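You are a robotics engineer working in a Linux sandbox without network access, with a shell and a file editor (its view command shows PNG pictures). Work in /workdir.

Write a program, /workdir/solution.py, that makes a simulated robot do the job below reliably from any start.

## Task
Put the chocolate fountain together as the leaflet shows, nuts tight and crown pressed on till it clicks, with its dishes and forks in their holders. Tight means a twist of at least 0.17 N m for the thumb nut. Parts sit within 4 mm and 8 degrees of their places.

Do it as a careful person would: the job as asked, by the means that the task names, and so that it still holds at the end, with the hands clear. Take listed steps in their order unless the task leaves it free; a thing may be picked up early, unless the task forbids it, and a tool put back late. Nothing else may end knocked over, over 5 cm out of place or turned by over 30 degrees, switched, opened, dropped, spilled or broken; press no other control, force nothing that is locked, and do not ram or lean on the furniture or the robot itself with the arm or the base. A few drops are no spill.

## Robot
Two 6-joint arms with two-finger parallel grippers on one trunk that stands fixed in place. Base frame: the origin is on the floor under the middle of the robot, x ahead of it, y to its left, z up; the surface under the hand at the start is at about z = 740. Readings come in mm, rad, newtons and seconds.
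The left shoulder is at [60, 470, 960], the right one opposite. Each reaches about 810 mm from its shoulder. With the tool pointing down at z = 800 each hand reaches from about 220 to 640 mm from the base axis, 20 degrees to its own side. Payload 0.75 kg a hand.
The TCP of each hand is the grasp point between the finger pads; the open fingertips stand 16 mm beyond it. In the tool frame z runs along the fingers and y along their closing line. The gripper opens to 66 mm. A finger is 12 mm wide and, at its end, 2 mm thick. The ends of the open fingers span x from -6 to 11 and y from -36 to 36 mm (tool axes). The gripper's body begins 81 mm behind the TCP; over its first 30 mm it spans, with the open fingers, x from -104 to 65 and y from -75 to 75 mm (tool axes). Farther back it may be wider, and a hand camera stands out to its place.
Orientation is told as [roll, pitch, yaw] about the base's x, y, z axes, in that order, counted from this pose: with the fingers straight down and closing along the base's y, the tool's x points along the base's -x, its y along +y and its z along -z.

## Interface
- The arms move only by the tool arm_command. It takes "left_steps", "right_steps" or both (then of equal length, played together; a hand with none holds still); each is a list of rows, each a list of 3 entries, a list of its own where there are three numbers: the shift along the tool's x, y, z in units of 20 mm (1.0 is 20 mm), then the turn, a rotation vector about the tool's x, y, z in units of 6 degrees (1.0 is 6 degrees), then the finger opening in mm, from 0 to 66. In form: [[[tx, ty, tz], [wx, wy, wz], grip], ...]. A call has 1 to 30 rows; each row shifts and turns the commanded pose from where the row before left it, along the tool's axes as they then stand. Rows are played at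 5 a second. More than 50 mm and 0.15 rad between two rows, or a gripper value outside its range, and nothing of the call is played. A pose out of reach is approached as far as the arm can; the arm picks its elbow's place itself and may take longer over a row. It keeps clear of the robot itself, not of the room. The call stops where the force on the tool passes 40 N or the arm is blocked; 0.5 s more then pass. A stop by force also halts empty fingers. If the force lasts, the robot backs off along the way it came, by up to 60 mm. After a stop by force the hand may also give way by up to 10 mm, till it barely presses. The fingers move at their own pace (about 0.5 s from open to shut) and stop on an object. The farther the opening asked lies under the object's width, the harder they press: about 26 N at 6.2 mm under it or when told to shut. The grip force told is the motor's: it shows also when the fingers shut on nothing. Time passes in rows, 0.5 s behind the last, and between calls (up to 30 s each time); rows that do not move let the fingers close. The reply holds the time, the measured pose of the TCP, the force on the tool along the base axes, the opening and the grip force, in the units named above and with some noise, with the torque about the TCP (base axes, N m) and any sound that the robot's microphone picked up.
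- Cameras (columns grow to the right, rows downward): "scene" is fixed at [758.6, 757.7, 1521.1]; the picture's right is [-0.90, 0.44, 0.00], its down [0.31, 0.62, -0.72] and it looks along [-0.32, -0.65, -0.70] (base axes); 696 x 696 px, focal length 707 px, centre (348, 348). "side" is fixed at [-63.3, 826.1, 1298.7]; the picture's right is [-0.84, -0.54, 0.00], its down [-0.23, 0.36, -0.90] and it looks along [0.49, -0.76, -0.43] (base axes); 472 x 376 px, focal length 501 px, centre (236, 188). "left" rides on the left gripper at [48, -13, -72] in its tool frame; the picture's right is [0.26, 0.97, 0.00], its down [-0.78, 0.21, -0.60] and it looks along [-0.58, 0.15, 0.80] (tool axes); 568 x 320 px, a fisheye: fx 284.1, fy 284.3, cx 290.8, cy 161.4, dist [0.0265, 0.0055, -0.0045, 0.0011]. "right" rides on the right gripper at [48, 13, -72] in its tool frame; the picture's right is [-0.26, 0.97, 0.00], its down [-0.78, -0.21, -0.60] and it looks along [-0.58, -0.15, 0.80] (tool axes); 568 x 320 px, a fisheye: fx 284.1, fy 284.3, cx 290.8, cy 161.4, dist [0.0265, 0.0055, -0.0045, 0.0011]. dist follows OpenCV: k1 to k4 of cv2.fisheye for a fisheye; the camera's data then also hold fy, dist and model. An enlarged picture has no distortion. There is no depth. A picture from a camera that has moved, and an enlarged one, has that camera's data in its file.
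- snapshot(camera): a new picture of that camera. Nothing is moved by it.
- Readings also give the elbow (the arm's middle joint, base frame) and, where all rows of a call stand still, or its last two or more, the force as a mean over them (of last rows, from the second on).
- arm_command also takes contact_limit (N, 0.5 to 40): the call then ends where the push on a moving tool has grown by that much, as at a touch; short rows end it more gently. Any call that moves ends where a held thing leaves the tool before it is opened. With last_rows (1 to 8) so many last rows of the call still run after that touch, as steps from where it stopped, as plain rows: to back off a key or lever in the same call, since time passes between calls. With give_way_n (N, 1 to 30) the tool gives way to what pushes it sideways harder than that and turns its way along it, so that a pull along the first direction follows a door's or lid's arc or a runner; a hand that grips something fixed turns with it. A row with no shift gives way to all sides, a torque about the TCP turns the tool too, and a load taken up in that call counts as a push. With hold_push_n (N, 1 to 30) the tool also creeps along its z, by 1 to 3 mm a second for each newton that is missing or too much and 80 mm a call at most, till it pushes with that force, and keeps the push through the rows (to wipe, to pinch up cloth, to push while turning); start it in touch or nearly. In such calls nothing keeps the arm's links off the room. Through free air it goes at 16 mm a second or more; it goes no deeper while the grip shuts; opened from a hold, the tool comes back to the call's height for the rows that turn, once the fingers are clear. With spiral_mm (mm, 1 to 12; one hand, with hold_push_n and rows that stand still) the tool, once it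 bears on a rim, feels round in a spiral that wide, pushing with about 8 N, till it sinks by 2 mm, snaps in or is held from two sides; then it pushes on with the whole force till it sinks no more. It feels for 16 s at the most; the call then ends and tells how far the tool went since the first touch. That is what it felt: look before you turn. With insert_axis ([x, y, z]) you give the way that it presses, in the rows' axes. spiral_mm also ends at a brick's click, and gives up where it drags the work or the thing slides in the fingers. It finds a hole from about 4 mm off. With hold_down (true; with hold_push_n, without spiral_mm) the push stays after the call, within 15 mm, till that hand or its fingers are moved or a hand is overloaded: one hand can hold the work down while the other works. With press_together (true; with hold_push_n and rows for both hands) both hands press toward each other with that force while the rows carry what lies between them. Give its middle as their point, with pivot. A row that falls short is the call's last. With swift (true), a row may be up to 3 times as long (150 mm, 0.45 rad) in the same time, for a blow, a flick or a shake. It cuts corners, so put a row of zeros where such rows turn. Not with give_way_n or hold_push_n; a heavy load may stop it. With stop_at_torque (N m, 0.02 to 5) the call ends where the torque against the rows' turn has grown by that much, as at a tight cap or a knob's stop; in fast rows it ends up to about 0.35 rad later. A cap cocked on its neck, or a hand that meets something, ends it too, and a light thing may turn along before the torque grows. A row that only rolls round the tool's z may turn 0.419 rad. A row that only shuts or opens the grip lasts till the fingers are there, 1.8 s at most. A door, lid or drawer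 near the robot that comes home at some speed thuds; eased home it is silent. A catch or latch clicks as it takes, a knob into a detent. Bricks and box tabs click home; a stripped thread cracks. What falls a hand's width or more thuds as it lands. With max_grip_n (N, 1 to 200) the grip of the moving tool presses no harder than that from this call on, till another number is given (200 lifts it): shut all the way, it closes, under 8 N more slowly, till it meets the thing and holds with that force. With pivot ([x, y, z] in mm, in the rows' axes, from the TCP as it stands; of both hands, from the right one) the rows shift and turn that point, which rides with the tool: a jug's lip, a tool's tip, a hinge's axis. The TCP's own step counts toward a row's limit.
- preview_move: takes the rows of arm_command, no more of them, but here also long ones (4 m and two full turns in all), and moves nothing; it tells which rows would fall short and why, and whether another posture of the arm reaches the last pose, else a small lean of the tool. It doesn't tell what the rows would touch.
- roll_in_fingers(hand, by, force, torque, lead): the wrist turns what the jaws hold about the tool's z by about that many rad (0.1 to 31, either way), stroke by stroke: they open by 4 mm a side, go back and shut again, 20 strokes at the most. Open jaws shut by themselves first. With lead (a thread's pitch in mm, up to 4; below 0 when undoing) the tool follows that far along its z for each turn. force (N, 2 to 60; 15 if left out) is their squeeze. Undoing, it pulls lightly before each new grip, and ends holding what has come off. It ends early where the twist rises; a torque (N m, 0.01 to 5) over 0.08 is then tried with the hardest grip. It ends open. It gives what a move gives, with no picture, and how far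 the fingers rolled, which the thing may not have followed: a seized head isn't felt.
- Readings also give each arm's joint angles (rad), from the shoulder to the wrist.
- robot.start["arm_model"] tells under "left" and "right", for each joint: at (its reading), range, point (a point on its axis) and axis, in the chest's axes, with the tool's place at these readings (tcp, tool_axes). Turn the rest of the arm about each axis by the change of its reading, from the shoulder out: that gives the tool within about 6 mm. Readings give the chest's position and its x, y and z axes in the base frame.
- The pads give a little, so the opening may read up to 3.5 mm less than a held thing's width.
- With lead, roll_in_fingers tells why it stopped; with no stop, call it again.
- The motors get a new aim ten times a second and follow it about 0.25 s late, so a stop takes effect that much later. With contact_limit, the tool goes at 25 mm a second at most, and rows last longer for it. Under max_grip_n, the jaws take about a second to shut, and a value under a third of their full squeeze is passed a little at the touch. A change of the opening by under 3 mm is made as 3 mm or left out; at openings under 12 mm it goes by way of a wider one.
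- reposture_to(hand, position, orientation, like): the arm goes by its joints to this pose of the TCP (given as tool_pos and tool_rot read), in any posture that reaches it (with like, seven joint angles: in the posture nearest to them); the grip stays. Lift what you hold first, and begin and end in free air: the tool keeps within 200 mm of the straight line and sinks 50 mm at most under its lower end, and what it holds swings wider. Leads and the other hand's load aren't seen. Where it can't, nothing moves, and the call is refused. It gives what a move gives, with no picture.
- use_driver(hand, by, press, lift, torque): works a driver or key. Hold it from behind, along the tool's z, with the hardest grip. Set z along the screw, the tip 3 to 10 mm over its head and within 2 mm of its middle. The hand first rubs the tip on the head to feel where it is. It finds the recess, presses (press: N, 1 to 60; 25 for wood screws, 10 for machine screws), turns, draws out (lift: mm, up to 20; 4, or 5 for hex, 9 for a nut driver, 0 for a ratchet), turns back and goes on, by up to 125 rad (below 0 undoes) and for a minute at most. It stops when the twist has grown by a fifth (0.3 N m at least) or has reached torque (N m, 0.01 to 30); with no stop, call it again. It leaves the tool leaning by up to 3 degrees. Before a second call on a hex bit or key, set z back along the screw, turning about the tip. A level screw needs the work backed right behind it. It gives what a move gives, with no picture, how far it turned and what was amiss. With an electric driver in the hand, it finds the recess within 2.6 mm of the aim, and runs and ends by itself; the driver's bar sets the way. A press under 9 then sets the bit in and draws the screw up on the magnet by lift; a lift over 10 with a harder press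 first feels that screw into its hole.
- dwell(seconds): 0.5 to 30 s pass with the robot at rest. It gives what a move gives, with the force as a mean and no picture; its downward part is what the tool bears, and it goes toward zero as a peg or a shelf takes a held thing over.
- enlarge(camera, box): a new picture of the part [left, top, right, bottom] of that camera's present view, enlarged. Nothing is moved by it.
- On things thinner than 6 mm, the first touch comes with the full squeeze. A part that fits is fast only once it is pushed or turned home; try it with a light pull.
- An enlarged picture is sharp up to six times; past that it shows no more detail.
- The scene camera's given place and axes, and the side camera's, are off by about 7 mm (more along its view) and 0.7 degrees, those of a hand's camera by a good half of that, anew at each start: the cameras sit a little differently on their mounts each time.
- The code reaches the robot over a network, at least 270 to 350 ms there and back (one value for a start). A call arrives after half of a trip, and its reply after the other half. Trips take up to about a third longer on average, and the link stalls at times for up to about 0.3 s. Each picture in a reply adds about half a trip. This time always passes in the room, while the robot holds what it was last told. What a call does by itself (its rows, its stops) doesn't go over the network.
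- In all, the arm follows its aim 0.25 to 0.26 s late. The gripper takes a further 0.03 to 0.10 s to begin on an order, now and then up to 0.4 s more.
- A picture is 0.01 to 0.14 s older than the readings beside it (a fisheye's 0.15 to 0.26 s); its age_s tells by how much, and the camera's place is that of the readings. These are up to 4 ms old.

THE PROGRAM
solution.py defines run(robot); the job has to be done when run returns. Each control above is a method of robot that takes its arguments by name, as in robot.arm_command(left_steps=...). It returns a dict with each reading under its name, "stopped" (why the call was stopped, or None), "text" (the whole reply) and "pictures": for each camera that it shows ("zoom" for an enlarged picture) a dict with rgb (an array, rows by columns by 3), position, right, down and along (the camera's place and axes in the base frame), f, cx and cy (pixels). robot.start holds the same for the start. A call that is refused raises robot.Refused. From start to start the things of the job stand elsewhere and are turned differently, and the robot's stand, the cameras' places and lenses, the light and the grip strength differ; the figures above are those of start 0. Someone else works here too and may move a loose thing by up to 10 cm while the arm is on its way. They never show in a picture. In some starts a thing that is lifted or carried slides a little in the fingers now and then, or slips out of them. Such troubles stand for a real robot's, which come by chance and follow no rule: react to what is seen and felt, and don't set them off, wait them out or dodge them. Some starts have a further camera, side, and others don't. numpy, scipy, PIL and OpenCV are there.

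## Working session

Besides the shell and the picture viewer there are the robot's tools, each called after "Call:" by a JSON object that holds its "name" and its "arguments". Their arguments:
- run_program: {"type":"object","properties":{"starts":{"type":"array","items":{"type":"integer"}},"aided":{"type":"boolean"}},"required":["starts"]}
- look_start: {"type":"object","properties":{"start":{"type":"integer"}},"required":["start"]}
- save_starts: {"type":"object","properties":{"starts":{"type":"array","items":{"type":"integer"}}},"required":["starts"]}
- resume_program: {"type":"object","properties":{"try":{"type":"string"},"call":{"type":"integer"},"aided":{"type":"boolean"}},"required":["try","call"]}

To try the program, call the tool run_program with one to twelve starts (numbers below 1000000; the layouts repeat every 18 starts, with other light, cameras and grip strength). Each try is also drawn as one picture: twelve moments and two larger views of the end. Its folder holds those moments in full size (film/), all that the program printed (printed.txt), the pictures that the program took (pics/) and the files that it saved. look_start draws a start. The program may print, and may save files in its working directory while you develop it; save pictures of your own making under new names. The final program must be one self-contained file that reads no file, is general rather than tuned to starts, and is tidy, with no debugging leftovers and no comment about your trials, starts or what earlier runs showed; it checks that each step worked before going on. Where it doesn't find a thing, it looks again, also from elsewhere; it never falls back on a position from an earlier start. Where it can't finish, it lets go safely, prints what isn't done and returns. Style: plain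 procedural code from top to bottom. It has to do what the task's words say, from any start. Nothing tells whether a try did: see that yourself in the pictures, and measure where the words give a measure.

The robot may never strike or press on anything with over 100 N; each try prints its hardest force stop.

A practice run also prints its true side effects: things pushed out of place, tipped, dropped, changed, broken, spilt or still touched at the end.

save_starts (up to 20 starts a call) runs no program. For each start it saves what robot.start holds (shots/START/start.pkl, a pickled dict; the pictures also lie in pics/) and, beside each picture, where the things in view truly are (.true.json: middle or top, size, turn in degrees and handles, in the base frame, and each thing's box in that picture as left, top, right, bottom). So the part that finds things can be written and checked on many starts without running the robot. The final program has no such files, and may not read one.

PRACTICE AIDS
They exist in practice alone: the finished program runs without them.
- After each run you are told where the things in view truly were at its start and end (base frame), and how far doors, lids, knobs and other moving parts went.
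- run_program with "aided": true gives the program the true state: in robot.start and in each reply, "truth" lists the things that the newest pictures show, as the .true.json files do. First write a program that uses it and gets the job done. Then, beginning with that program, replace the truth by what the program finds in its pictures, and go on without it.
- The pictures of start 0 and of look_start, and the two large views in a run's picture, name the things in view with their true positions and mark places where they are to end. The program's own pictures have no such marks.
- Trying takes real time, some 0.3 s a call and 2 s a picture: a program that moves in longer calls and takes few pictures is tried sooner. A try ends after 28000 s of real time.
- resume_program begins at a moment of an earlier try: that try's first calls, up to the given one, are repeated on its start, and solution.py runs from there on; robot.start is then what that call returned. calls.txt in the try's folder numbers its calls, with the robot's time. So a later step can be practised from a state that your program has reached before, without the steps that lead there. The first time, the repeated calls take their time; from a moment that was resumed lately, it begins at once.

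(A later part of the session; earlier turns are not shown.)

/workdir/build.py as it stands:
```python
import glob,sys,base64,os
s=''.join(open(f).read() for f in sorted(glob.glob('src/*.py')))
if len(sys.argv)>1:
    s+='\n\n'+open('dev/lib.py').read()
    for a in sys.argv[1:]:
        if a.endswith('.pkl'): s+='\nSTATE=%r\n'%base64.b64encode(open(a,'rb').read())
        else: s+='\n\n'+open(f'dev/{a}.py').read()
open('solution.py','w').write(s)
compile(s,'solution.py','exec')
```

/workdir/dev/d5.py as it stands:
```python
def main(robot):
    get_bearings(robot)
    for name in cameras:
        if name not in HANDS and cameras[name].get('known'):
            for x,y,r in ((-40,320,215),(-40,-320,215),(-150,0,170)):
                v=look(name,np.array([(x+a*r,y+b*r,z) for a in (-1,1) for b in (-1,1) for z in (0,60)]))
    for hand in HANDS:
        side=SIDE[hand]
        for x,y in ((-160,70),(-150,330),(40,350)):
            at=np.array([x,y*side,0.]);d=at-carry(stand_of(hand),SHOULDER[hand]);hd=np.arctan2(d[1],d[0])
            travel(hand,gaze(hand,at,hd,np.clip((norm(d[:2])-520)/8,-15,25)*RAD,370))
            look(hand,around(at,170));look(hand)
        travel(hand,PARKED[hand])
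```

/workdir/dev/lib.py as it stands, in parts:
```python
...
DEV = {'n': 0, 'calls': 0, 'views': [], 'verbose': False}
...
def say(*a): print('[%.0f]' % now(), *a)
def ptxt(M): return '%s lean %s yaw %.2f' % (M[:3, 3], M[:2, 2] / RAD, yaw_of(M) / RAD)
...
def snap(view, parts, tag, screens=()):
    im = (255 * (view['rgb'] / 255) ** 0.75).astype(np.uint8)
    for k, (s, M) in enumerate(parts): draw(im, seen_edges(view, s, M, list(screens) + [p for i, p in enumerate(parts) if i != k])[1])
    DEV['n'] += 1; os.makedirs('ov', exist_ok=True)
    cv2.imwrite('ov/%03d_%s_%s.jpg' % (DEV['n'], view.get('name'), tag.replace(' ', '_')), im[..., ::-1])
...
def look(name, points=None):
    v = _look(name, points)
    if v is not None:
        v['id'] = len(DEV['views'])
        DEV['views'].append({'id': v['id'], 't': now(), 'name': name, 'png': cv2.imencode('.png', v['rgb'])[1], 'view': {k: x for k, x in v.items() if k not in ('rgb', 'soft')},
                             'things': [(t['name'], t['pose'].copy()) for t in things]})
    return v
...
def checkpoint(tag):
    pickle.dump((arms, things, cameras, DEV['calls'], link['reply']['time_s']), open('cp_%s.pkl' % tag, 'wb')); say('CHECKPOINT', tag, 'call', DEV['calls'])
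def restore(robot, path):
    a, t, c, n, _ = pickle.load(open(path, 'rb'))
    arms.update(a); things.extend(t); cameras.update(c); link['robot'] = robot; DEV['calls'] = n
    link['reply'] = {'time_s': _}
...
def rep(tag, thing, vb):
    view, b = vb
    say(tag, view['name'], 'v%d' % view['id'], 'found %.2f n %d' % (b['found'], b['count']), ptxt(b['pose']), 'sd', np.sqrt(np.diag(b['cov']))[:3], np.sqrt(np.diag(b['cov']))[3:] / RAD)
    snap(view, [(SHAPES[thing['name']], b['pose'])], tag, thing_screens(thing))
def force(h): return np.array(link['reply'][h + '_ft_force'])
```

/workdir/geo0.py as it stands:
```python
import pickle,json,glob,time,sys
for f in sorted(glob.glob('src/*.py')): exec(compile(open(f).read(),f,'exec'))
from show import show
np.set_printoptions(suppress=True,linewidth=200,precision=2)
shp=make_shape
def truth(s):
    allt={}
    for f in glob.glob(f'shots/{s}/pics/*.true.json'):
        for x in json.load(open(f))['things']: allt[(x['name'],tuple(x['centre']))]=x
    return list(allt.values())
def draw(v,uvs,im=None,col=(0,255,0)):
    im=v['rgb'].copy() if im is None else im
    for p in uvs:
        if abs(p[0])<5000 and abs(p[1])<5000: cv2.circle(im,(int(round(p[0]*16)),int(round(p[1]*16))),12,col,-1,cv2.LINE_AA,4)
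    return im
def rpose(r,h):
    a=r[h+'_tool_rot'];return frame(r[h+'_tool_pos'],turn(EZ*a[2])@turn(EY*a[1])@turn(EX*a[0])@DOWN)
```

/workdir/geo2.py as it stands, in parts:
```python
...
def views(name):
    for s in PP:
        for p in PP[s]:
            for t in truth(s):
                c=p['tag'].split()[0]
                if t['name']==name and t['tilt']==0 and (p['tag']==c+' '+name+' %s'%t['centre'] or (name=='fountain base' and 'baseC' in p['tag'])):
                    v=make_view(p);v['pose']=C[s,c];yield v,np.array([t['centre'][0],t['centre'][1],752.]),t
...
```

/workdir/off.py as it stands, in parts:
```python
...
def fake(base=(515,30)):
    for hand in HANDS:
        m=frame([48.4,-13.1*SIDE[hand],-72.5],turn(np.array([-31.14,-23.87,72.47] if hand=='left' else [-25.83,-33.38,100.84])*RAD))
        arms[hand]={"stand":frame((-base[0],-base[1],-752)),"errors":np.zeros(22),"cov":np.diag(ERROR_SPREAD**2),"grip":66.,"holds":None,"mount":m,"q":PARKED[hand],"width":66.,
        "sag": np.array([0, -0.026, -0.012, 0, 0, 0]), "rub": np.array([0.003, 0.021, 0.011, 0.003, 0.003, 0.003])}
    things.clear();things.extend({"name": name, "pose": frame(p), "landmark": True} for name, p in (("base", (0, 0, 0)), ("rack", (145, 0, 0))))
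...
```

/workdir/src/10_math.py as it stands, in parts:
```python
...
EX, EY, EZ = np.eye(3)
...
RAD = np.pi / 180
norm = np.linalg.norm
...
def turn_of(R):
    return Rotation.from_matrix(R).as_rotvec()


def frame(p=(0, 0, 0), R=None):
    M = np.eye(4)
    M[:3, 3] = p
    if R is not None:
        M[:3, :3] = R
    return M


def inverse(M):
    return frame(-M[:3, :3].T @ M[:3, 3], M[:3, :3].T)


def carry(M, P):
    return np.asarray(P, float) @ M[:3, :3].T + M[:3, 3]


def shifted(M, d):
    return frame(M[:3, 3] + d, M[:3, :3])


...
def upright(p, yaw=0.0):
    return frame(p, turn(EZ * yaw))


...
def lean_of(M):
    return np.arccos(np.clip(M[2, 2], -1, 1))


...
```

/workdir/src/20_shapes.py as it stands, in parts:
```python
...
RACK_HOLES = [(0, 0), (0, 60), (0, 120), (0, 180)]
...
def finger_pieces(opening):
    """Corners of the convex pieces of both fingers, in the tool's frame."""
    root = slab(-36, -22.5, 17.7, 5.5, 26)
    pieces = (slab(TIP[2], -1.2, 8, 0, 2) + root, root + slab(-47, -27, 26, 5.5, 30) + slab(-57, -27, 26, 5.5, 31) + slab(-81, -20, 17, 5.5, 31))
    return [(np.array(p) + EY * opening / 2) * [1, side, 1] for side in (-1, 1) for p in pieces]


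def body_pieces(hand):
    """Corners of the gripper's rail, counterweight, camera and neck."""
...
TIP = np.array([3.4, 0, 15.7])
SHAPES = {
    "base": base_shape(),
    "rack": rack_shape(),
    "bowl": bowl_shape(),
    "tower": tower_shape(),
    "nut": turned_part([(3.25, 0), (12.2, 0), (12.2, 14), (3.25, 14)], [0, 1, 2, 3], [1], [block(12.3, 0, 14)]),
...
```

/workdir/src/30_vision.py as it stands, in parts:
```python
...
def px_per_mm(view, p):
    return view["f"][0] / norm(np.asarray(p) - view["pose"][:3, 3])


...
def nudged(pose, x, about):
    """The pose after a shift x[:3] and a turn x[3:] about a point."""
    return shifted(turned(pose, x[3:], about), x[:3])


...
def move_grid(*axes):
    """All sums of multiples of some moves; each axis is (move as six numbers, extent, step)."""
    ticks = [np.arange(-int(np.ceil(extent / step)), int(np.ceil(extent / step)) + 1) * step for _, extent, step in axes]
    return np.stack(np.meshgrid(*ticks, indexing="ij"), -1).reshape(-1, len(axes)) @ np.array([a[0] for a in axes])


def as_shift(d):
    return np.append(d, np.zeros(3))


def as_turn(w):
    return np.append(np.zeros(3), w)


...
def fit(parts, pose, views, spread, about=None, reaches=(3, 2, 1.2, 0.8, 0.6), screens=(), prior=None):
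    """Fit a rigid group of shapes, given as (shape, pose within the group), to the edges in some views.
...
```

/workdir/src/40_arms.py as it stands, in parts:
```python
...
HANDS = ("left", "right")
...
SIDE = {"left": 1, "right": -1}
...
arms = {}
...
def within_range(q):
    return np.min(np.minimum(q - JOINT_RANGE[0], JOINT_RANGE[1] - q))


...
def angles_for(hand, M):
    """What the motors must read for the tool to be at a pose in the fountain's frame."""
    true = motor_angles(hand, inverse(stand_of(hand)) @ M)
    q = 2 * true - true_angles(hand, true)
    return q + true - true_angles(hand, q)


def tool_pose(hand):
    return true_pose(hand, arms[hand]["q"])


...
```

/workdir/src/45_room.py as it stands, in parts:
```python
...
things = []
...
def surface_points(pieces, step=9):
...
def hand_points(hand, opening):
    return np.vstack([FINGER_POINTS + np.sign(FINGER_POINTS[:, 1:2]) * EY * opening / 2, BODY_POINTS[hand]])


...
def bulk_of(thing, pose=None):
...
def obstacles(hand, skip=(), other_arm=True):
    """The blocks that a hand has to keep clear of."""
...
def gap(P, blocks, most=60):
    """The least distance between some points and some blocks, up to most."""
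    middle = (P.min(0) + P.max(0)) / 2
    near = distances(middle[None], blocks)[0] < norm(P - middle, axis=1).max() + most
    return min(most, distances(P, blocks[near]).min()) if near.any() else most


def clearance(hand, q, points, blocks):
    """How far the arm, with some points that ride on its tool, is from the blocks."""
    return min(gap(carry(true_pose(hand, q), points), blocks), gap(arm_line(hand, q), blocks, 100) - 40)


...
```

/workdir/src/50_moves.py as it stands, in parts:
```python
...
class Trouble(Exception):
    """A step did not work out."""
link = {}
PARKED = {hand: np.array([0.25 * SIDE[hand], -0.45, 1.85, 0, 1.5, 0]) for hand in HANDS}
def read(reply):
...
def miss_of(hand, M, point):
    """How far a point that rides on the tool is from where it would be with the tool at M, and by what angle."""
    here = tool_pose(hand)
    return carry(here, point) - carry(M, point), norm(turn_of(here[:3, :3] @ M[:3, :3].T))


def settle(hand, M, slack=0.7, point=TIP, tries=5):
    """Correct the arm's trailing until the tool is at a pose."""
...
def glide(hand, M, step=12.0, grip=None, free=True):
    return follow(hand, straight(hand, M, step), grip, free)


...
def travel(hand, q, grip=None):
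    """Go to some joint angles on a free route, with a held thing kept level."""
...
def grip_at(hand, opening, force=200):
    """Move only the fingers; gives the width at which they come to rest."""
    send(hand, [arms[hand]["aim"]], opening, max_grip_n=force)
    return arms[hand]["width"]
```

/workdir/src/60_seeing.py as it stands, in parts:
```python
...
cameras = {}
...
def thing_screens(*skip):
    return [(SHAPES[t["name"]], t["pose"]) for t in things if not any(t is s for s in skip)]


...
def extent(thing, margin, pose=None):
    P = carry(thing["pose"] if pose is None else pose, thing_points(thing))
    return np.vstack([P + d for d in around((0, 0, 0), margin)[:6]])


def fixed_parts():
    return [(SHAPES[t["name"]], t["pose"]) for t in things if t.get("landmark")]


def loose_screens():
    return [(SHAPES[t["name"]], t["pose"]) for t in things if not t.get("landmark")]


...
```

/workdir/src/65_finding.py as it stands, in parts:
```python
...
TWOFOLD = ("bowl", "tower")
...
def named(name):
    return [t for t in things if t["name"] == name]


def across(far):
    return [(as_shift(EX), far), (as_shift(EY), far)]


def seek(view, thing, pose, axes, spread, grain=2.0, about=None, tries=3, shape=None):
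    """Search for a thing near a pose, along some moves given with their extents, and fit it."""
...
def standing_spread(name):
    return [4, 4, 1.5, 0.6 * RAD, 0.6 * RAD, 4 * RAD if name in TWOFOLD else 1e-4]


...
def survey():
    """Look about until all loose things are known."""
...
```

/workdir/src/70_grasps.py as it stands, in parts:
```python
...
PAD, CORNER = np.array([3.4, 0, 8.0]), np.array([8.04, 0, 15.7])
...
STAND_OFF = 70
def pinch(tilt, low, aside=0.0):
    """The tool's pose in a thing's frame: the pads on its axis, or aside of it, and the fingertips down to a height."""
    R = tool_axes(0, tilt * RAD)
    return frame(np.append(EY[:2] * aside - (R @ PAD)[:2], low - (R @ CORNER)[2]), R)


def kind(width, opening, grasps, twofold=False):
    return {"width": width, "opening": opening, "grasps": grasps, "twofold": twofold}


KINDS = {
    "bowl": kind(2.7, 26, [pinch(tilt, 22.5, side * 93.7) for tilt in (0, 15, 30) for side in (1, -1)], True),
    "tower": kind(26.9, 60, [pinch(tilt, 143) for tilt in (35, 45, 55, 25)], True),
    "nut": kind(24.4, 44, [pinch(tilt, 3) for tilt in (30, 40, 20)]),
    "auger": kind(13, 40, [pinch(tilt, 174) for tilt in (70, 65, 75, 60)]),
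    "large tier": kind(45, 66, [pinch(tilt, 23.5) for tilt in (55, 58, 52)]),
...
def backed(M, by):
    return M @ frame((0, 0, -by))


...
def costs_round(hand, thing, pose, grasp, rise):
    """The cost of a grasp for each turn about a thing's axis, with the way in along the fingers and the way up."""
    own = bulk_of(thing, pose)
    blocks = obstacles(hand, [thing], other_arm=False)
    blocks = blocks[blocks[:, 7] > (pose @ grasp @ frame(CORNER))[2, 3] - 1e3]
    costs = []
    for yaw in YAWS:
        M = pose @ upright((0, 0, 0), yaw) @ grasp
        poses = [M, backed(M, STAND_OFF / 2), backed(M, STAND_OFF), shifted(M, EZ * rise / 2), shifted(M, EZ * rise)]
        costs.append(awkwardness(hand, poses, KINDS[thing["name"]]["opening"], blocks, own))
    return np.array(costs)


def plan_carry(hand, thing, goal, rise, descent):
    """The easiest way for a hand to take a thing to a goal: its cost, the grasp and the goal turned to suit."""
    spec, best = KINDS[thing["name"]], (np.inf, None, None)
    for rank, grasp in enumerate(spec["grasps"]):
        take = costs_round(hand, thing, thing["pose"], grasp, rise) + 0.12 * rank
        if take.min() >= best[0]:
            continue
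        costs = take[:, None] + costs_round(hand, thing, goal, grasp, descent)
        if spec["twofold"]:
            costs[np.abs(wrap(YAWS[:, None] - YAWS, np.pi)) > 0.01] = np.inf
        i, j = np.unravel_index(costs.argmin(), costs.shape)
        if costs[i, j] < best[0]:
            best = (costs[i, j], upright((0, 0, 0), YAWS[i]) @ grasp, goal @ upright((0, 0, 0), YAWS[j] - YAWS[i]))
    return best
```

```bash
cd /workdir
python3 - <<'EOF'
s=open('/workdir/src/70_grasps.py').read()
s=s.replace('''def kind(width, opening, grasps, twofold=False):
    return {"width": width, "opening": opening, "grasps": grasps, "twofold": twofold}''','''def kind(width, opening, grasps):
    return {"width": width, "opening": opening, "grasps": grasps}''').replace(', True),','),').replace('if spec["twofold"]:','if thing["name"] in TWOFOLD:')
s=s.replace('''    blocks = blocks[blocks[:, 7] > (pose @ grasp @ frame(CORNER))[2, 3] - 1e3]
''','')
open('/workdir/src/70_grasps.py','w').write(s)
EOF
cat > src/80_handling.py <<'EOF'


# ---------------------------------------------------------------- taking hold

def forget(thing):
    things[:] = [t for t in things if t is not thing]


def look_closely(hand, thing, doubt):
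    """Find a standing thing anew with a hand's camera; one that is no longer there is forgotten."""
    view, name = look(hand, extent(thing, doubt)), thing["name"]
    axes = across(doubt) + [(as_turn(EZ), 6 * RAD)] * (name in TWOFOLD)
    best = seek(view, thing, thing["pose"], axes, standing_spread(name))
    note("close", thing, view, best)
    if best["found"] < 0.5 or best["count"] < 15:
        forget(thing)
        raise Trouble("the %s is not where it was" % name)
    thing["pose"] = best["pose"]


def grip_spread(tool, slide, pivot):
    """How a held thing may sit between the pads: it slides and pivots in their plane, and hardly moves otherwise."""
    axes = np.kron(np.eye(2), tool[:3, :3])
    return axes @ np.diag(np.array([slide, 0.6, slide, 2 * RAD, pivot, 2 * RAD]) ** 2) @ axes.T


def find_in_hand(hand):
    thing, tool = arms[hand]["holds"], tool_pose(hand)
    view = look(hand, extent(thing, 6))
    axes = [(as_shift(tool[:3, 0]), 4), (as_shift(tool[:3, 2]), 4), (as_turn(tool[:3, 1]), 10 * RAD)]
    if thing["name"] == "bowl":
        axes[:2] = [(as_turn(tool[:3, 0]), 10 * RAD)]
    best = seek(view, thing, thing["pose"], axes, grip_spread(tool, 2, 4 * RAD), about=carry(tool, PAD))
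    note("held", thing, view, best)
    thing["pose"], thing["in hand"] = best["pose"], inverse(tool) @ best["pose"]
    return best


def take(hand, thing, grasp):
    spec = KINDS[thing["name"]]
    travel(hand, angles_for(hand, backed(thing["pose"] @ grasp, STAND_OFF)), spec["opening"])
    look_closely(hand, thing, 12)
    glide(hand, backed(thing["pose"] @ grasp, 22))
    look_closely(hand, thing, 4)
    M = thing["pose"] @ grasp
    glide(hand, backed(M, 8), 6)
    settle(hand, backed(M, 8), 1.2, tries=2)
    glide(hand, M, 4, free=False)
    say('miss', miss_of(hand, M, TIP)[0])
    width = grip_at(hand, 0)
    thing["in hand"] = inverse(tool_pose(hand)) @ thing["pose"]
    arms[hand]["holds"] = thing
    return width
EOF
cat >> dev/lib.py <<'EOF'
def note(tag, thing, view, b): rep(tag + ' ' + thing['name'], thing, (view, b))
def ext(t, cam='scene'):
    v = look(cam, extent(t, 15)); rep('ext', t, (v, fit([(SHAPES[t['name']], np.eye(4))], t['pose'], [v], [3, 3, 3, .05, .05, .05], screens=thing_screens(t))))
EOF
sed -i 's/^def main(robot):/def main(robot):/' dev/d4.py; cat > dev/d4.py <<'EOF'
def main(robot):
    restore(robot,'/workdir/runs/010_start0/cp_cal.pkl')
    h='left'
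    for k in range(3):
        survey();t=named('bowl')[0]
        cost,grasp,goal=plan_carry(h,t,frame((0,0,70)),40,35)
        try: say('width',take(h,t,grasp),link['reply']['left_grip_force'],force(h));break
        except Trouble as e:
            say(e);glide(h,shifted(tool_pose(h),EZ*150));travel(h,PARKED[h])
    checkpoint('bowl0')
    find_in_hand(h)
    glide(h,shifted(tool_pose(h),EZ*50),8,free=False);say(tool_pose(h)[:3,3],arms[h]['width'],force(h))
    find_in_hand(h);ext(t)
    travel(h,angles_for(h,shifted(goal,EZ*45)@inverse(t['in hand'])))
    find_in_hand(h);ext(t)
    checkpoint('bowl1')
EOF
python3 build.py d4
```

```text
(no output)
```

Call:
{"name": "resume_program", "arguments": {"try": "runs/010_start0", "call": 27}}

```text
start 0: the program ran to its end; ended at 123 s after 21 calls; force stops 0; side effects: cf bowl is still touched; picture: runs/013_start0/film.png
truly, at the start (base frame, mm): fountain bowl middle [549.0, 384.0, 770.0], turned 89.0 degrees; fountain tower middle [319.0, 385.0, 837.0], turned -104.0 degrees; fountain auger middle [660.0, -30.0, 845.0], turned -90.0 degrees; large fountain tier middle [581.0, -239.0, 769.0], turned -93.0 degrees; medium fountain tier middle [602.0, -394.0, 769.0], turned -155.0 degrees; small fountain tier middle [425.0, -227.0, 769.0], turned 113.0 degrees; sprinkle dish middle [350.0, -40.0, 770.0], turned -90.0 degrees; sprinkle dish middle [306.0, -235.0, 770.0], turned 94.0 degrees; dipping fork middle [658.0, 208.0, 831.0], turned -90.0 degrees; dipping fork middle [660.0, 150.0, 831.0], turned -90.0 degrees; dipping fork middle [658.0, 88.0, 831.0], turned -90.0 degrees; dipping fork middle [659.0, 28.0, 831.0], turned -90.0 degrees; thumb nut middle [292.0, 195.0, 753.0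], turned 79.0 degrees; thumb nut middle [308.0, 245.0, 759.0], turned -57.0 degrees; fountain crown middle [369.0, 241.0, 775.0], turned -37.0 degrees; fountain base middle [515.0, 30.0, 798.0], turned -90.0 degrees
truly, at the end (base frame, mm): fountain bowl middle [517.0, 32.0, 877.0], turned 91.0 degrees; fountain tower middle [319.0, 385.0, 837.0], turned -104.0 degrees; fountain auger middle [660.0, -30.0, 845.0], turned -90.0 degrees; large fountain tier middle [581.0, -239.0, 769.0], turned -93.0 degrees; medium fountain tier middle [602.0, -394.0, 769.0], turned -155.0 degrees; small fountain tier middle [425.0, -227.0, 769.0], turned 113.0 degrees; sprinkle dish middle [350.0, -40.0, 770.0], turned -90.0 degrees; sprinkle dish middle [306.0, -235.0, 770.0], turned 94.0 degrees; dipping fork middle [658.0, 208.0, 831.0], turned -90.0 degrees; dipping fork middle [660.0, 150.0, 831.0], turned -90.0 degrees; dipping fork middle [659.0, 88.0, 831.0], turned -90.0 degrees; dipping fork middle [659.0, 28.0, 831.0], turned -90.0 degrees; thumb nut middle [292.0, 195.0, 753.0], turned 79.0 degrees; thumb nut middle [308.0, 245.0, 759.0], turned -57.0 degrees; fountain crown middle [369.0, 241.0, 775.0], turned -37.0 degrees; fountain base middle [515.0, 30.0, 798.0], turned -90.0 degrees
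[80] close bowl left v0 found 0.88 n 162 [ 34.47 353.33  -0.47] lean [0.1  0.14] yaw 179.01 sd [0.12 0.2  0.37] [0.27 0.25 0.32]
[83] close bowl left v1 found 0.14 n 142 [ 30.16 349.3   -0.55] lean [0.16 0.14] yaw 178.78 sd [0.26 0.62 0.69] [0.5  0.44 0.76]
[83] the bowl is not where it was
[101] close bowl left v3 found 0.91 n 167 [-42.05 336.48  -0.66] lean [0.01 0.13] yaw -1.24 sd [0.12 0.2  0.36] [0.26 0.24 0.34]
[104] close bowl left v4 found 0.91 n 140 [-42.31 336.13  -0.67] lean [-0.    0.19] yaw -1.37 sd [0.09 0.19 0.3 ] [0.23 0.16 0.34]
[109] miss [1.4  0.41 0.32]
[110] width 3.1 25.8 [ 1.4  0.4 -0.2]
[110] CHECKPOINT bowl0 call 41
[110] held bowl left v5 found 0.84 n 112 [-40.86 337.08  -0.71] lean [-0.04  0.19] yaw -0.45 sd [0.42 0.51 0.63] [0.25 0.19 0.31]
[114] [-103.98  407.28   86.82] 3.1 [-0.8  0.6 -3.3]
[114] held bowl left v6 found 0.48 n 124 [-40.91 339.    46.1 ] lean [ 0.81 -1.41] yaw 0.38 sd [0.75 0.8  0.8 ] [0.27 0.26 0.54]
[114] ext scene v7 found 0.83 n 213 [-40.91 339.33  45.84] lean [ 1.11 -1.19] yaw 1.25 sd [0.41 0.68 1.2 ] [0.18 0.19 0.41]
[122] held bowl left v8 found 0.82 n 129 [  1.27   1.97 107.26] lean [ 0.77 -0.24] yaw 0.81 sd [0.43 0.53 0.62] [0.21 0.18 0.32]
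[122] ext scene v9 found 0.86 n 190 [  1.52   1.61 107.19] lean [ 1.  -0.1] yaw 0.70 sd [0.37 1.38 1.23] [0.13 0.15 0.38]
[122] CHECKPOINT bowl1 call 48
```

```bash
cd /workdir && cat > src/85_seating.py <<'EOF'


# ---------------------------------------------------------------- seating a held thing

def difference(pose, start, about):
    """The shift of a point and the turn about it that take one pose to another."""
    move = pose @ inverse(start)
    return np.append(carry(move, about) - about, turn_of(move[:3, :3]))


def measure(thing, spot_on, views, spread):
    """Refine a thing's pose against the fountain's fixed parts in each of some views, best at one spot on it."""
    about, shape = carry(thing["pose"], spot_on), SHAPES[thing["name"]]
    weight, pull = np.diag(1 / np.array(spread) ** 2), np.zeros(6)
    for view in views:
        doubt = 2.5 if view["name"] in HANDS else 0.5
        wobble = [doubt] * 3 + [doubt / 300] * 3
        reaches = np.geomspace(max(doubt, 1.2), max(0.4, 1.5 / px_per_mm(view, about)), 4)
        scene = fit(fixed_parts(thing), np.eye(4), [view], wobble, about, reaches, loose_screens())
        if scene["found"] < 0.4:
            scene.update(pose=np.eye(4), cov=np.diag(wobble) ** 2)
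        note_scene(view, scene, thing)
        view["pose"] = inverse(scene["pose"]) @ view["pose"]
        view["screens"] = [(s, inverse(scene["pose"]) @ pose) for s, pose in view["screens"]]
        own = fit([(shape, np.eye(4))], thing["pose"], [view], 1.5 * np.array(spread), about, np.append(3, reaches), thing_screens(thing))
        note("measure", thing, view, own)
        if own["found"] > 0.5 and own["count"] > 15:
            trust = np.linalg.inv(own["cov"] + scene["cov"])
            weight, pull = weight + trust, pull + trust @ difference(own["pose"], thing["pose"], about)
    thing["pose"] = nudged(thing["pose"], np.linalg.solve(weight, pull), about)
    return np.linalg.inv(weight)


def views_of(thing, goal, hands):
    points = np.vstack([extent(thing, 25), extent(thing, 25, goal)])
    views = [look(name, points) for name in cameras if name in hands or cameras[name].get("known")]
    return [view for view in views if view is not None]


def measure_held(hand, goal, spot_on):
    thing = arms[hand]["holds"]
    cov = measure(thing, spot_on, views_of(thing, goal, [hand]), [2] * 3 + [2 * RAD] * 3)
    thing["in hand"] = inverse(tool_pose(hand)) @ thing["pose"]
    say("MEASURED", ptxt(thing["pose"]), np.sqrt(np.diag(cov))[:3], np.sqrt(np.diag(cov))[3:] / RAD)
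    return cov


def tool_for(hand, pose):
    return pose @ inverse(arms[hand]["holds"]["in hand"])


def feel_in(hand, goal, spot_on, rim, play, tries):
    """Try lightly where a held thing slips over an edge that lies rim above its goal, the likeliest place first."""
    thing = arms[hand]["holds"]
    places = move_grid((EX, 3, 0.15), (EY, 3, 0.15))
    apart = norm(places[:, None] - places, axis=2)
    belief = 1 / (1 + norm(places, axis=1) ** 2 / 0.6) ** 2.5
    for _ in range(tries):
        aim = shifted(goal, places[(np.exp(-apart ** 2 / 0.5) @ belief).argmax()])
        settle(hand, tool_for(hand, shifted(aim, EZ * (rim + 2.5))), 0.6, carry(thing["in hand"], spot_on), 3)
        before = thing["pose"].copy()
        glide(hand, tool_for(hand, shifted(aim, EZ * (rim - 5))), 3, free=False)
        off = carry(thing["pose"], spot_on) - carry(goal, spot_on)
        say("peck aim", (aim - goal)[:2, 3], "hover", carry(before, spot_on) - carry(goal, spot_on), "got", off, ptxt(thing["pose"])[-32:], force(hand))
        if off[2] < rim - 2.2:
            return True
        belief *= 1 - 0.8 * np.exp(-(norm((places - off)[:, :2], axis=1) / play) ** 4)
    return False
EOF
python3 - <<'EOF'
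s=open('/workdir/src/60_seeing.py').read()
s=s.replace('''def fixed_parts():
    return [(SHAPES[t["name"]], t["pose"]) for t in things if t.get("landmark")]''','''def fixed_parts(skip=None):
    return [(SHAPES[t["name"]], t["pose"]) for t in things if t.get("landmark") and t is not skip]''')
open('/workdir/src/60_seeing.py','w').write(s)
EOF
cat >> dev/lib.py <<'EOF'
def note_scene(view, b, thing):
    c = thing['pose'][:3, 3]
    say('  scene', view['name'], 'found %.2f n %d' % (b['found'], b['count']), carry(b['pose'], c) - c, 'sd', np.sqrt(np.diag(b['cov']))[:3])
    snap(view, [(s, b['pose'] @ M) for s, M in fixed_parts(thing)], 'scene', loose_screens())
EOF
cat > dev/d4.py <<'EOF'
def main(robot):
    restore(robot,'/workdir/runs/013_start0/cp_bowl1.pkl')
    h='left';t=arms[h]['holds'];goal=frame((0,0,70));sp=np.array([0,0,0.])
    settle(h,tool_for(h,shifted(goal,EZ*28)),1.0,carry(t['in hand'],sp))
    measure_held(h,goal,sp)
    checkpoint('bowl2')
    for k in range(5):
        say('RESULT',feel_in(h,goal,sp,22,.55,8))
        glide(h,tool_for(h,shifted(goal,EZ*28)),4,free=False)
    measure_held(h,goal,sp)
EOF
python3 build.py d4
```

```text
(no output)
```

Call:
{"name": "resume_program", "arguments": {"try": "runs/013_start0", "call": 48}}

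```text
start 0: the program ran to its end; ended at 192 s after 43 calls; force stops 0; side effects: cf bowl is still touched; picture: runs/014_start0/film.png
truly, at the start (base frame, mm): fountain bowl middle [549.0, 384.0, 770.0], turned 89.0 degrees; fountain tower middle [319.0, 385.0, 837.0], turned -104.0 degrees; fountain auger middle [660.0, -30.0, 845.0], turned -90.0 degrees; large fountain tier middle [581.0, -239.0, 769.0], turned -93.0 degrees; medium fountain tier middle [602.0, -394.0, 769.0], turned -155.0 degrees; small fountain tier middle [425.0, -227.0, 769.0], turned 113.0 degrees; sprinkle dish middle [350.0, -40.0, 770.0], turned -90.0 degrees; sprinkle dish middle [306.0, -235.0, 770.0], turned 94.0 degrees; dipping fork middle [658.0, 208.0, 831.0], turned -90.0 degrees; dipping fork middle [660.0, 150.0, 831.0], turned -90.0 degrees; dipping fork middle [658.0, 88.0, 831.0], turned -90.0 degrees; dipping fork middle [659.0, 28.0, 831.0], turned -90.0 degrees; thumb nut middle [292.0, 195.0, 753.0], turned 79.0 degrees; thumb nut middle [308.0, 245.0, 759.0], turned -57.0 degrees; fountain crown middle [369.0, 241.0, 775.0], turned -37.0 degrees; fountain base middle [515.0, 30.0, 798.0], turned -90.0 degrees
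truly, at the end (base frame, mm): fountain bowl middle [515.0, 30.0, 871.0], turned 90.0 degrees; fountain tower middle [319.0, 385.0, 837.0], turned -104.0 degrees; fountain auger middle [660.0, -30.0, 845.0], turned -90.0 degrees; large fountain tier middle [581.0, -239.0, 769.0], turned -93.0 degrees; medium fountain tier middle [602.0, -394.0, 769.0], turned -155.0 degrees; small fountain tier middle [425.0, -227.0, 769.0], turned 113.0 degrees; sprinkle dish middle [350.0, -40.0, 770.0], turned -90.0 degrees; sprinkle dish middle [306.0, -235.0, 770.0], turned 94.0 degrees; dipping fork middle [658.0, 208.0, 831.0], turned -90.0 degrees; dipping fork middle [660.0, 150.0, 831.0], turned -90.0 degrees; dipping fork middle [659.0, 88.0, 831.0], turned -90.0 degrees; dipping fork middle [659.0, 28.0, 831.0], turned -90.0 degrees; thumb nut middle [292.0, 195.0, 753.0], turned 79.0 degrees; thumb nut middle [308.0, 245.0, 759.0], turned -57.0 degrees; fountain crown middle [369.0, 241.0, 775.0], turned -37.0 degrees; fountain base middle [515.0, 30.0, 798.0], turned -90.0 degrees
50 [ 0.01 -0.03 -0.  ] sd [0.18 0.31 0.35]
[130] measure bowl scene v0 found 0.88 n 191 [ 0.19  1.27 95.92] lean [0.37 0.06] yaw 0.02 sd [0.38 1.42 1.26] [0.13 0.16 0.38]
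[130]   scene left found 0.74 n 24 [-0.31  0.29  0.41] sd [0.85 1.33 2.11]
[130] measure bowl left v1 found 0.80 n 125 [ 0.2   1.46 95.97] lean [0.13 0.06] yaw 0.01 sd [0.09 0.29 0.37] [0.24 0.22 0.42]
[130]   scene side found 0.68 n 160 [0.09 0.1  0.06] sd [0.32 0.37 0.28]
[130] measure bowl side v2 found 0.65 n 141 [-0.49  1.41 96.27] lean [0.34 0.01] yaw 0.12 sd [1.53 1.84 1.  ] [0.15 0.15 3.  ]
[130] MEASURED [ 0.12  1.1  95.87] lean [0.32 0.04] yaw -0.06 [0.17 0.29 0.24] [0.09 0.11 0.28]
[130] CHECKPOINT bowl2 call 56
[136] peck aim [0. 0.] hover [-0.08 -0.25 24.37] got [-0.98  0.22 17.66] 7.66] lean [0.12 0.01] yaw -0.18 [-3.3  3.1 -4.8]
[136] RESULT True
[146] peck aim [0. 0.] hover [-0.14 -0.6  25.27] got [-0.59  0.1  18.17] 17] lean [ 0.04 -0.06] yaw -0.06 [ 0.3 -0.2 -2.9]
[146] RESULT True
[154] peck aim [0. 0.] hover [ 0.02  1.13 22.97] got [-0.76  0.56 19.86] .86] lean [ 0.   -0.02] yaw 0.11 [-0.3 -0.7 -2.8]
[161] peck aim [0. 0.] hover [-0.54  0.69 22.97] got [-0.51 -0.28 20.66] 66] lean [-0.07  0.22] yaw -0.06 [ 5.2 -3.7 -2.9]
[168] peck aim [0.15 0.  ] hover [ 0.25 -0.42 25.37] got [-0.03 -1.03 18.77] .77] lean [-0.15  0.15] yaw 0.05 [-0.3 -0.5 -3.6]
[168] RESULT True
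[175] peck aim [0. 0.] hover [-0.25 -0.02 25.07] got [ 0.61 -1.25 20.67] .67] lean [-0.07  0.07] yaw 0.05 [-5.2  4.2 -4.3]
[180] peck aim [0. 0.] hover [ 0.14 -0.14 23.77] got [ 0.09 -0.63 19.77] .77] lean [-0.03  0.18] yaw 0.05 [-1.1  0.6 -4.1]
[180] RESULT True
[187] peck aim [0. 0.] hover [ 0.24  0.26 24.37] got [-0.62  0.66 14.86] 86] lean [ 0.19 -0.23] yaw -0.00 [-1.7  0.1 -4.7]
[187] RESULT True
[190]   scene scene found 0.72 n 228 [ 0.   -0.02 -0.02] sd [0.18 0.31 0.35]
[190] measure bowl scene v3 found 0.87 n 189 [  0.26  -0.74 100.47] lean [-0.09  0.32] yaw 0.10 sd [0.38 1.42 1.25] [0.13 0.16 0.43]
[190]   scene left found 0.75 n 26 [-0.42  0.45  0.49] sd [0.86 1.28 2.08]
[190] measure bowl left v4 found 0.79 n 124 [  0.56  -0.49 100.54] lean [-0.34  0.14] yaw 0.17 sd [0.09 0.28 0.34] [0.25 0.21 0.39]
[190]   scene side found 0.70 n 167 [0.02 0.05 0.06] sd [0.32 0.37 0.28]
[190] measure bowl side v5 found 0.64 n 137 [  0.51  -0.82 100.54] lean [-0.14  0.25] yaw 0.05 sd [1.52 1.83 0.98] [0.16 0.15 3.  ]
[190] MEASURED [  0.35  -0.53 100.66] lean [-0.14  0.27] yaw 0.01 [0.17 0.3  0.25] [0.09 0.11 0.29]
```

```bash
cd /workdir && cat > t10.py <<'EOF'
exec(open('off.py').read())
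for b in ((515,30),(515,-20),(465,-20)):
  fake(b);things.extend([{'name':'bowl','pose':frame((0,0,70))},{'name':'tower','pose':frame((0,0,73))}]+[{'name':'fork','pose':frame((145,y,5))} for _,y in RACK_HOLES]+[{'name':'auger','pose':frame((145,-60,0))}])
  for hand in HANDS:
    B=obstacles(hand,other_arm=False);B=B[~((B[:,7]==92)|(B[:,7]==78))]
    for tilt in (15,20,25,30,35,40,45):
        o=''
        for hd in range(-180,1,10):
            M=upright((0,56*SIDE[hand],78),SIDE[hand]*hd*RAD)@pinch(tilt,4);q=angles_for(hand,M)
            c=clearance(hand,q,hand_points(hand,34),B[B[:,7]>80]);o+='  r' if within_range(q)<-.15 else ' %2d'%min(c,99) if c>0 else '  x';o+='*' if -.15<=within_range(q)<0 else ' '
        print(b,hand[0],tilt,o)
EOF
python3 t10.py
```

```text
(515, 30) l 15   r   r   r   r   r   r   x   x   x   x   x   x   x   x   1   x   x   x   x 
(515, 30) l 20   r   r   r   r   r   r   x   x   x   x   x   x   x   x   0   x   x   x   x 
(515, 30) l 25   r   r   r   r   r   r   x   x   x   x   x   x   x   x   x   x   x   x   x 
(515, 30) l 30   r   r   r   r   r   r   x   x   1   2   2   x   x   x   x   x   x   x   x 
(515, 30) l 35   r   r   r   r   r   r   x   0   3   4   3   0   x   x   x   x   x   x   x 
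(515, 30) l 40   r   r   r   r   r   r   x   x   1   1   1   x   x   x   x*  x   x   x   x 
(515, 30) l 45   r   r   r   r   r   r   x   x   x   x   x   x   x   x*  r   x*  x   x   x 
(515, 30) r 15   r   r   r   r   r   r   r   r   r   r   x*  x*  x   x   1   x   x   x*  r 
(515, 30) r 20   r   r   r   r   r   r   r   r   r   x   x   x   x   0   0   x   x   x   x 
(515, 30) r 25   r   r   r   r   r   r   r   r   x*  x   x   x   x   x   x   x   x   x   x 
(515, 30) r 30   r   r   r   r   r   r   r   r   2   2   1   x   x   x   x   x   x   x   x 
(515, 30) r 35   r   r   r   r   r   r   r   0*  3   4   3   0   x   x   x   x   x   x   x 
(515, 30) r 40   r   r   r   r   r   r   r   x   1   1   1   x   x   x   x   x   x   x   x 
(515, 30) r 45   r   r   r   r   r   r   r   x   x   x   x   x   x   x*  x*  x   x   x   x 
(515, -20) l 15   r   r   r   r   r   r   r   r   r   x*  x   x   x   x   1   x   x   x   x*
(515, -20) l 20   r   r   r   r   r   r   r   r   x*  x   x   x   x   x   0   x   x   x   x 
(515, -20) l 25   r   r   r   r   r   r   r   r   x   x   x   x   x   x   x   x   x   x   x 
(515, -20) l 30   r   r   r   r   r   r   r   x*  1   2   2   x   x   x   x   x   x   x   x 
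(515, -20) l 35   r   r   r   r   r   r   r   0   3   4   3   0   x   x   x   x   x   x   x 
(515, -20) l 40   r   r   r   r   r   r   r   x   1   1   1   x   x   x   x   x   x   x   x 
(515, -20) l 45   r   r   r   r   r   r   r   x   x   x   x   x   x   x*  x*  x   x   x   x 
(515, -20) r 15   r   r   r   r   r   r   x*  x   x   x   x   x   x   x   1   x   x   x   x 
(515, -20) r 20   r   r   r   r   r   r   x*  x   x   x   x   x   x   0   0   x   x   x   x 
(515, -20) r 25   r   r   r   r   r   r   x   x   x   x   x   x   x   x   x   x   x   x   x 
(515, -20) r 30   r   r   r   r   r   r   x   x   2   2   1   x   x   x   x   x   x   x   x 
(515, -20) r 35   r   r   r   r   r   r   x   0   3   4   3   0   x   x   x   x   x   x   x 
(515, -20) r 40   r   r   r   r   r   r   x   x   1   1   1   x   x   x   x   x   x   x   x 
(515, -20) r 45   r   r   r   r   r   r   x   x   x   x   x   x   x   x*  x*  x*  x   x   x 
(465, -20) l 15   r   r   r   r   r   x   x   x   x   x   x   x   x   x   1   x   x   x   x 
(465, -20) l 20   r   r   r   r   r   0   x   x   x   x   x   x   x   x   0   x   x   x   x 
(465, -20) l 25   r   r   r   r   r   x   x   x   x   x   x   x   x   x   x   x   x   x   x 
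(465, -20) l 30   r   r   r   r   r   x   x   x   1   2   2   x   x   x   x   x   x   x   x 
(465, -20) l 35   r   r   r   r   r   x   x   0   3   4   3   0   x   x   x   x   x   x   x 
(465, -20) l 40   r   r   r   r   r   x   x   x   1   1   1   x   x   x*  x   x   x   x   x 
(465, -20) l 45   r   r   r   r   r   x   x   x   x   x   x   x   x*  r   x*  x   x   x   x 
(465, -20) r 15   r   x*  x   x   1   x   x   x   x   x   x   x   x   x   1   x   x   x   x 
(465, -20) r 20   r   r   x*  x   0   x   x   x   x   x   x   x   x   0   0   x   x   x   x 
(465, -20) r 25   r   r   r   x*  x   x   x   x   x   x   x   x   x   x   x   x   x   x   x 
(465, -20) r 30   r   r   r   r   x   x   x   x   2   2   1   x   x   x   x   x   x   x   x 
(465, -20) r 35   r   r   r   r   x   x   x   0   3   4   3   0   x   x   x   x   x   x   x 
(465, -20) r 40   r   r   r   r   x   x   x   x   1   1   1   x   x   x*  x*  x   x   x   x 
(465, -20) r 45   r   r   r   r   x*  x   x   x   x   x   x   x   x*  r   r   x*  x   x   x 
```

```bash
cd /workdir && cat > t10.py <<'EOF'
exec(open('off.py').read())
fake();hand='left';tw=bulk_of({'name':'tower','pose':frame((0,0,73))})[1:];bw=bulk_of({'name':'bowl','pose':frame((0,0,70))})[:2]
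P=[surface_points(finger_pieces(30),4)]+[surface_points([p],5) for p in body_pieces(hand)]
for tilt in (0,10,20,30,35,40,45,50):
  print('tilt',tilt)
  for nm,p in zip(('fing','rail','weight','cam'),P):
    o=''
    for hd in range(-90,91,10):
        M=upright((0,56,78),hd*RAD)@pinch(tilt,5);W=carry(M,p);a,b=gap(W,tw),gap(W,bw);o+=' %3d%s'%(min(a,b),'t' if a<b else 'b')
    print('  %-6s'%nm,o)
EOF
python3 t10.py
```

```text
tilt 0
  fing     12t   7t   3t   0t  -6t -13t -15t -12t  -9t  -8t  -9t -12t -13t  -5t   1t   6b   8b  10b  13b
  rail      0t   0t  -1t  -4t  -8t -12t -13t -13t -14t -14t -14t -15t -12t  -7t  -2t   1t   4t   6t   7t
  weight   -4t  -3t   0t   2t   9t  19t  28t  38t  47t  56t  60b  60b  60b  60b  60b  60b  60b  60b  60b
  cam      60b  60b  60b  60b  60b  55t  49t  43t  36t  29t  21t  14t   8t   0t  -5t -12t -13t -15t -14t
tilt 10
  fing     15b  12b   9b   7b   3t  -3t -10t -12t  -9t  -8t  -9t -12t -16t -16t  -9t  -3t   0t   5t  10t
  rail     22t  21t  19t  15t  10t   4t  -2t  -9t -15t -15t -15t -14t -13t -14t -13t -14t -12t -10t  -9t
  weight  -12t -11t -11t  -9t  -1t   6t  15t  24t  32t  39t  47t  54t  60b  60b  60b  60b  60b  60b  60b
  cam      57b  56b  56b  55b  54b  53b  53b  53b  48t  40t  32t  23t  13t   4t  -3t -12t -14t -15t -14t
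tilt 20
  fing     11b   8b   6b   4b   2b   2b   0t  -6t  -9t  -8t  -9t -12t -16t -17t -17t -13t  -9t  -3t   3t
  rail     43t  43t  40t  36t  30t  24t  16t   7t  -1t -11t -15t -14t -13t -13t -15t -15t -14t -14t -15t
  weight  -11t -10t -11t  -9t  -1t   5t  10t  15t  19t  24t  29t  35t  40t  45t  50t  55t  59t  60b  60b
  cam      52b  51b  50b  48b  47b  45b  43b  41b  41b  41b  42b  34t  24t  14t   5t  -2t  -6t  -9t  -9t
tilt 30
  fing      6b   4b   2b   0b   0b   0b   0b   0b  -4t  -7t  -9t -12t -16t -17t -16t -17t -17t  -8t  -1t
  rail     57b  57b  56t  52t  46t  39t  32t  23t  15t   5t  -3t -13t -13t -14t -14t -15t -14t -14t -14t
  weight    1t   1t  -1t  -4t  -1t   5t  10t  15t  17t  18t  17t  18t  19t  22t  25t  29t  33t  35t  36t
  cam      48b  47b  45b  43b  40b  37b  34b  30b  28b  28b  28b  30b  31t  22t  12t   4t   1t   0t   0t
tilt 35
  fing      3b   2b   0b   0b  -1b  -1b  -1b  -1b   0t  -6t  -9t -12t -16t -18t -17t -18t -17t -10t  -1t
  rail     55b  54b  53b  52b  50b  47t  39t  30t  21t  12t   4t  -5t -13t -13t -14t -14t -13t -14t -13t
  weight   14t  13t  11t   7t   5t   6t  10t  15t  17t  18t  17t  15t  12t  12t  13t  15t  19t  21t  22t
  cam      47b  46b  44b  41b  37b  33b  30b  25b  21b  20b  20b  22b  23b  25t  16t   8t   3t   1t   0t
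tilt 40
  fing      1b   0b   0b  -1b  -1b  -1b  -1b  -1b   0b  -2t  -8t -12t -16t -18t -20t -19t -18t -11t  -1t
  rail     53b  52b  51b  48b  46b  43b  42b  37t  28t  18t   9t   2t  -6t -14t -14t -15t -14t -14t -14t
  weight   27t  26t  23t  19t  16t  14t  14t  15t  17t  18t  17t  15t  10t   6t   3t   3t   6t   8t   9t
  cam      46b  45b  43b  40b  35b  31b  26b  21b  16b  13b  13b  13b  14b  17b  19t  11t   6t   4t   3t
tilt 45
  fing      0b   0b   0b  -1b  -1b  -1b  -1b  -1b  -1b  -1b  -6t -11t -16t -19t -20t -21t -20t -11t  -1t
  rail     51b  50b  48b  46b  42b  39b  36b  35b  35t  25t  15t   6t   0t  -7t -14t -14t -14t -14t -14t
  weight   40t  39t  36t  32t  28t  25t  21t  19t  18t  18t  17t  15t  10t   5t  -1t  -7t  -5t  -3t  -3t
  cam      46b  45b  43b  39b  34b  29b  23b  17b  12b   5b   5b   5b   5b   8b  17b  14t   9t   7t   6t
tilt 50
  fing     -1b  -1b  -1b  -1b  -1b  -1b  -1b  -1b  -1b  -1b  -4t -10t -15t -19t -19t -20t -20t -11t  -1t
  rail     49b  49b  47b  44b  39b  35b  31b  28b  28b  28b  22t  13t   4t  -3t  -7t -12t -14t -14t -14t
  weight   53t  52t  49t  45t  41t  36t  32t  27t  23t  20t  17t  15t  10t   5t  -1t  -9t -12t -13t -11t
  cam      47b  46b  43b  39b  34b  29b  22b  15b   7b   3b   0b  -1b   0b   4b  12b  16t  11t   9t   8t
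```

```bash
cd /workdir
python3 - <<'EOF'
s=open('/workdir/src/85_seating.py').read()
s=s.replace('''        glide(hand, tool_for(hand, shifted(aim, EZ * (rim - 5))), 3, free=False)
''','''        glide(hand, tool_for(hand, shifted(aim, EZ * (rim - 7))), 3, free=False)
''').replace("rim - 2.2","rim - 3")
s+='''

def is_seated(thing, goal, spot_on, slack=1.5):
    off = carry(thing["pose"], spot_on) - carry(goal, spot_on)
    return abs(off[2]) < slack and norm(off[:2]) < 1 + slack and lean_of(thing["pose"]) < 3 * RAD


def seat(hand, goal, spot_on, rim, play):
    """Bring a held thing from above over an edge that fits it with little play, and down to its goal."""
    thing = arms[hand]["holds"]
    for _ in range(4):
        for height in (rim + 7, rim + 4):
            settle(hand, tool_for(hand, shifted(goal, EZ * height)), 1.5, carry(thing["in hand"], spot_on), 2)
            measure_held(hand, goal, spot_on)
        if feel_in(hand, goal, spot_on, rim, play, 5):
            for _ in range(2):
                glide(hand, tool_for(hand, shifted(goal, -EZ * 3)), 4, free=False)
                measure_held(hand, goal, spot_on)
                if is_seated(thing, goal, spot_on):
                    return
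        glide(hand, tool_for(hand, shifted(goal, EZ * (rim + 7))), 4, free=False)
    raise Trouble("the %s does not go home" % thing["name"])


def let_go(hand, wider=16):
    """Open the fingers and draw the hand back along them."""
    thing = arms[hand]["holds"]
    arms[hand]["holds"] = None
    grip_at(hand, KINDS[thing["name"]]["width"] + wider)
    glide(hand, backed(tool_pose(hand), STAND_OFF), 8)
'''
open('/workdir/src/85_seating.py','w').write(s)
EOF
cat >> dev/lib.py <<'EOF'
def brief(on=True):
    global note, note_scene
    def note(tag, thing, view, b):
        if tag != 'measure' or b['found'] < .6: say(tag, thing['name'], view['name'], 'o%d %.2f n%d' % (DEV['n'] + 1, b['found'], b['count']), ptxt(b['pose']))
        snap(view, [(SHAPES[thing['name']], b['pose'])], tag, thing_screens(thing))
    def note_scene(view, b, thing): pass
EOF
cat > dev/d4.py <<'EOF'
def main(robot):
    restore(robot,'/workdir/runs/014_start0/cp_bowl2.pkl');brief()
    h='left';t=arms[h]['holds'];goal=frame((0,0,70));sp=np.array([0,0,0.])
    seat(h,goal,sp,22,.55);let_go(h)
    measure(t,sp,views_of(t,goal,[h]),[1,1,.3,.005,.005,.01]);t['landmark']=True;say('bowl',ptxt(t['pose']))
    checkpoint('bowl3')
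    t=named('tower')[0]
    cost,grasp,goal=plan_carry(h,t,frame((0,0,73)),40,40)
    say('width',take(h,t,grasp))
    glide(h,shifted(tool_pose(h),EZ*50),8,free=False)
    find_in_hand(h)
    travel(h,angles_for(h,tool_for(h,shifted(goal,EZ*45))))
    find_in_hand(h)
    checkpoint('tower0')
    seat(h,goal,sp,19,.55);let_go(h)
    measure(t,(0,0,80),views_of(t,goal,[h]),[1,1,.3,.005,.005,.01]);t['landmark']=True;say('tower',ptxt(t['pose']))
    checkpoint('tower1')
EOF
python3 build.py d4
```

```text
(no output)
```

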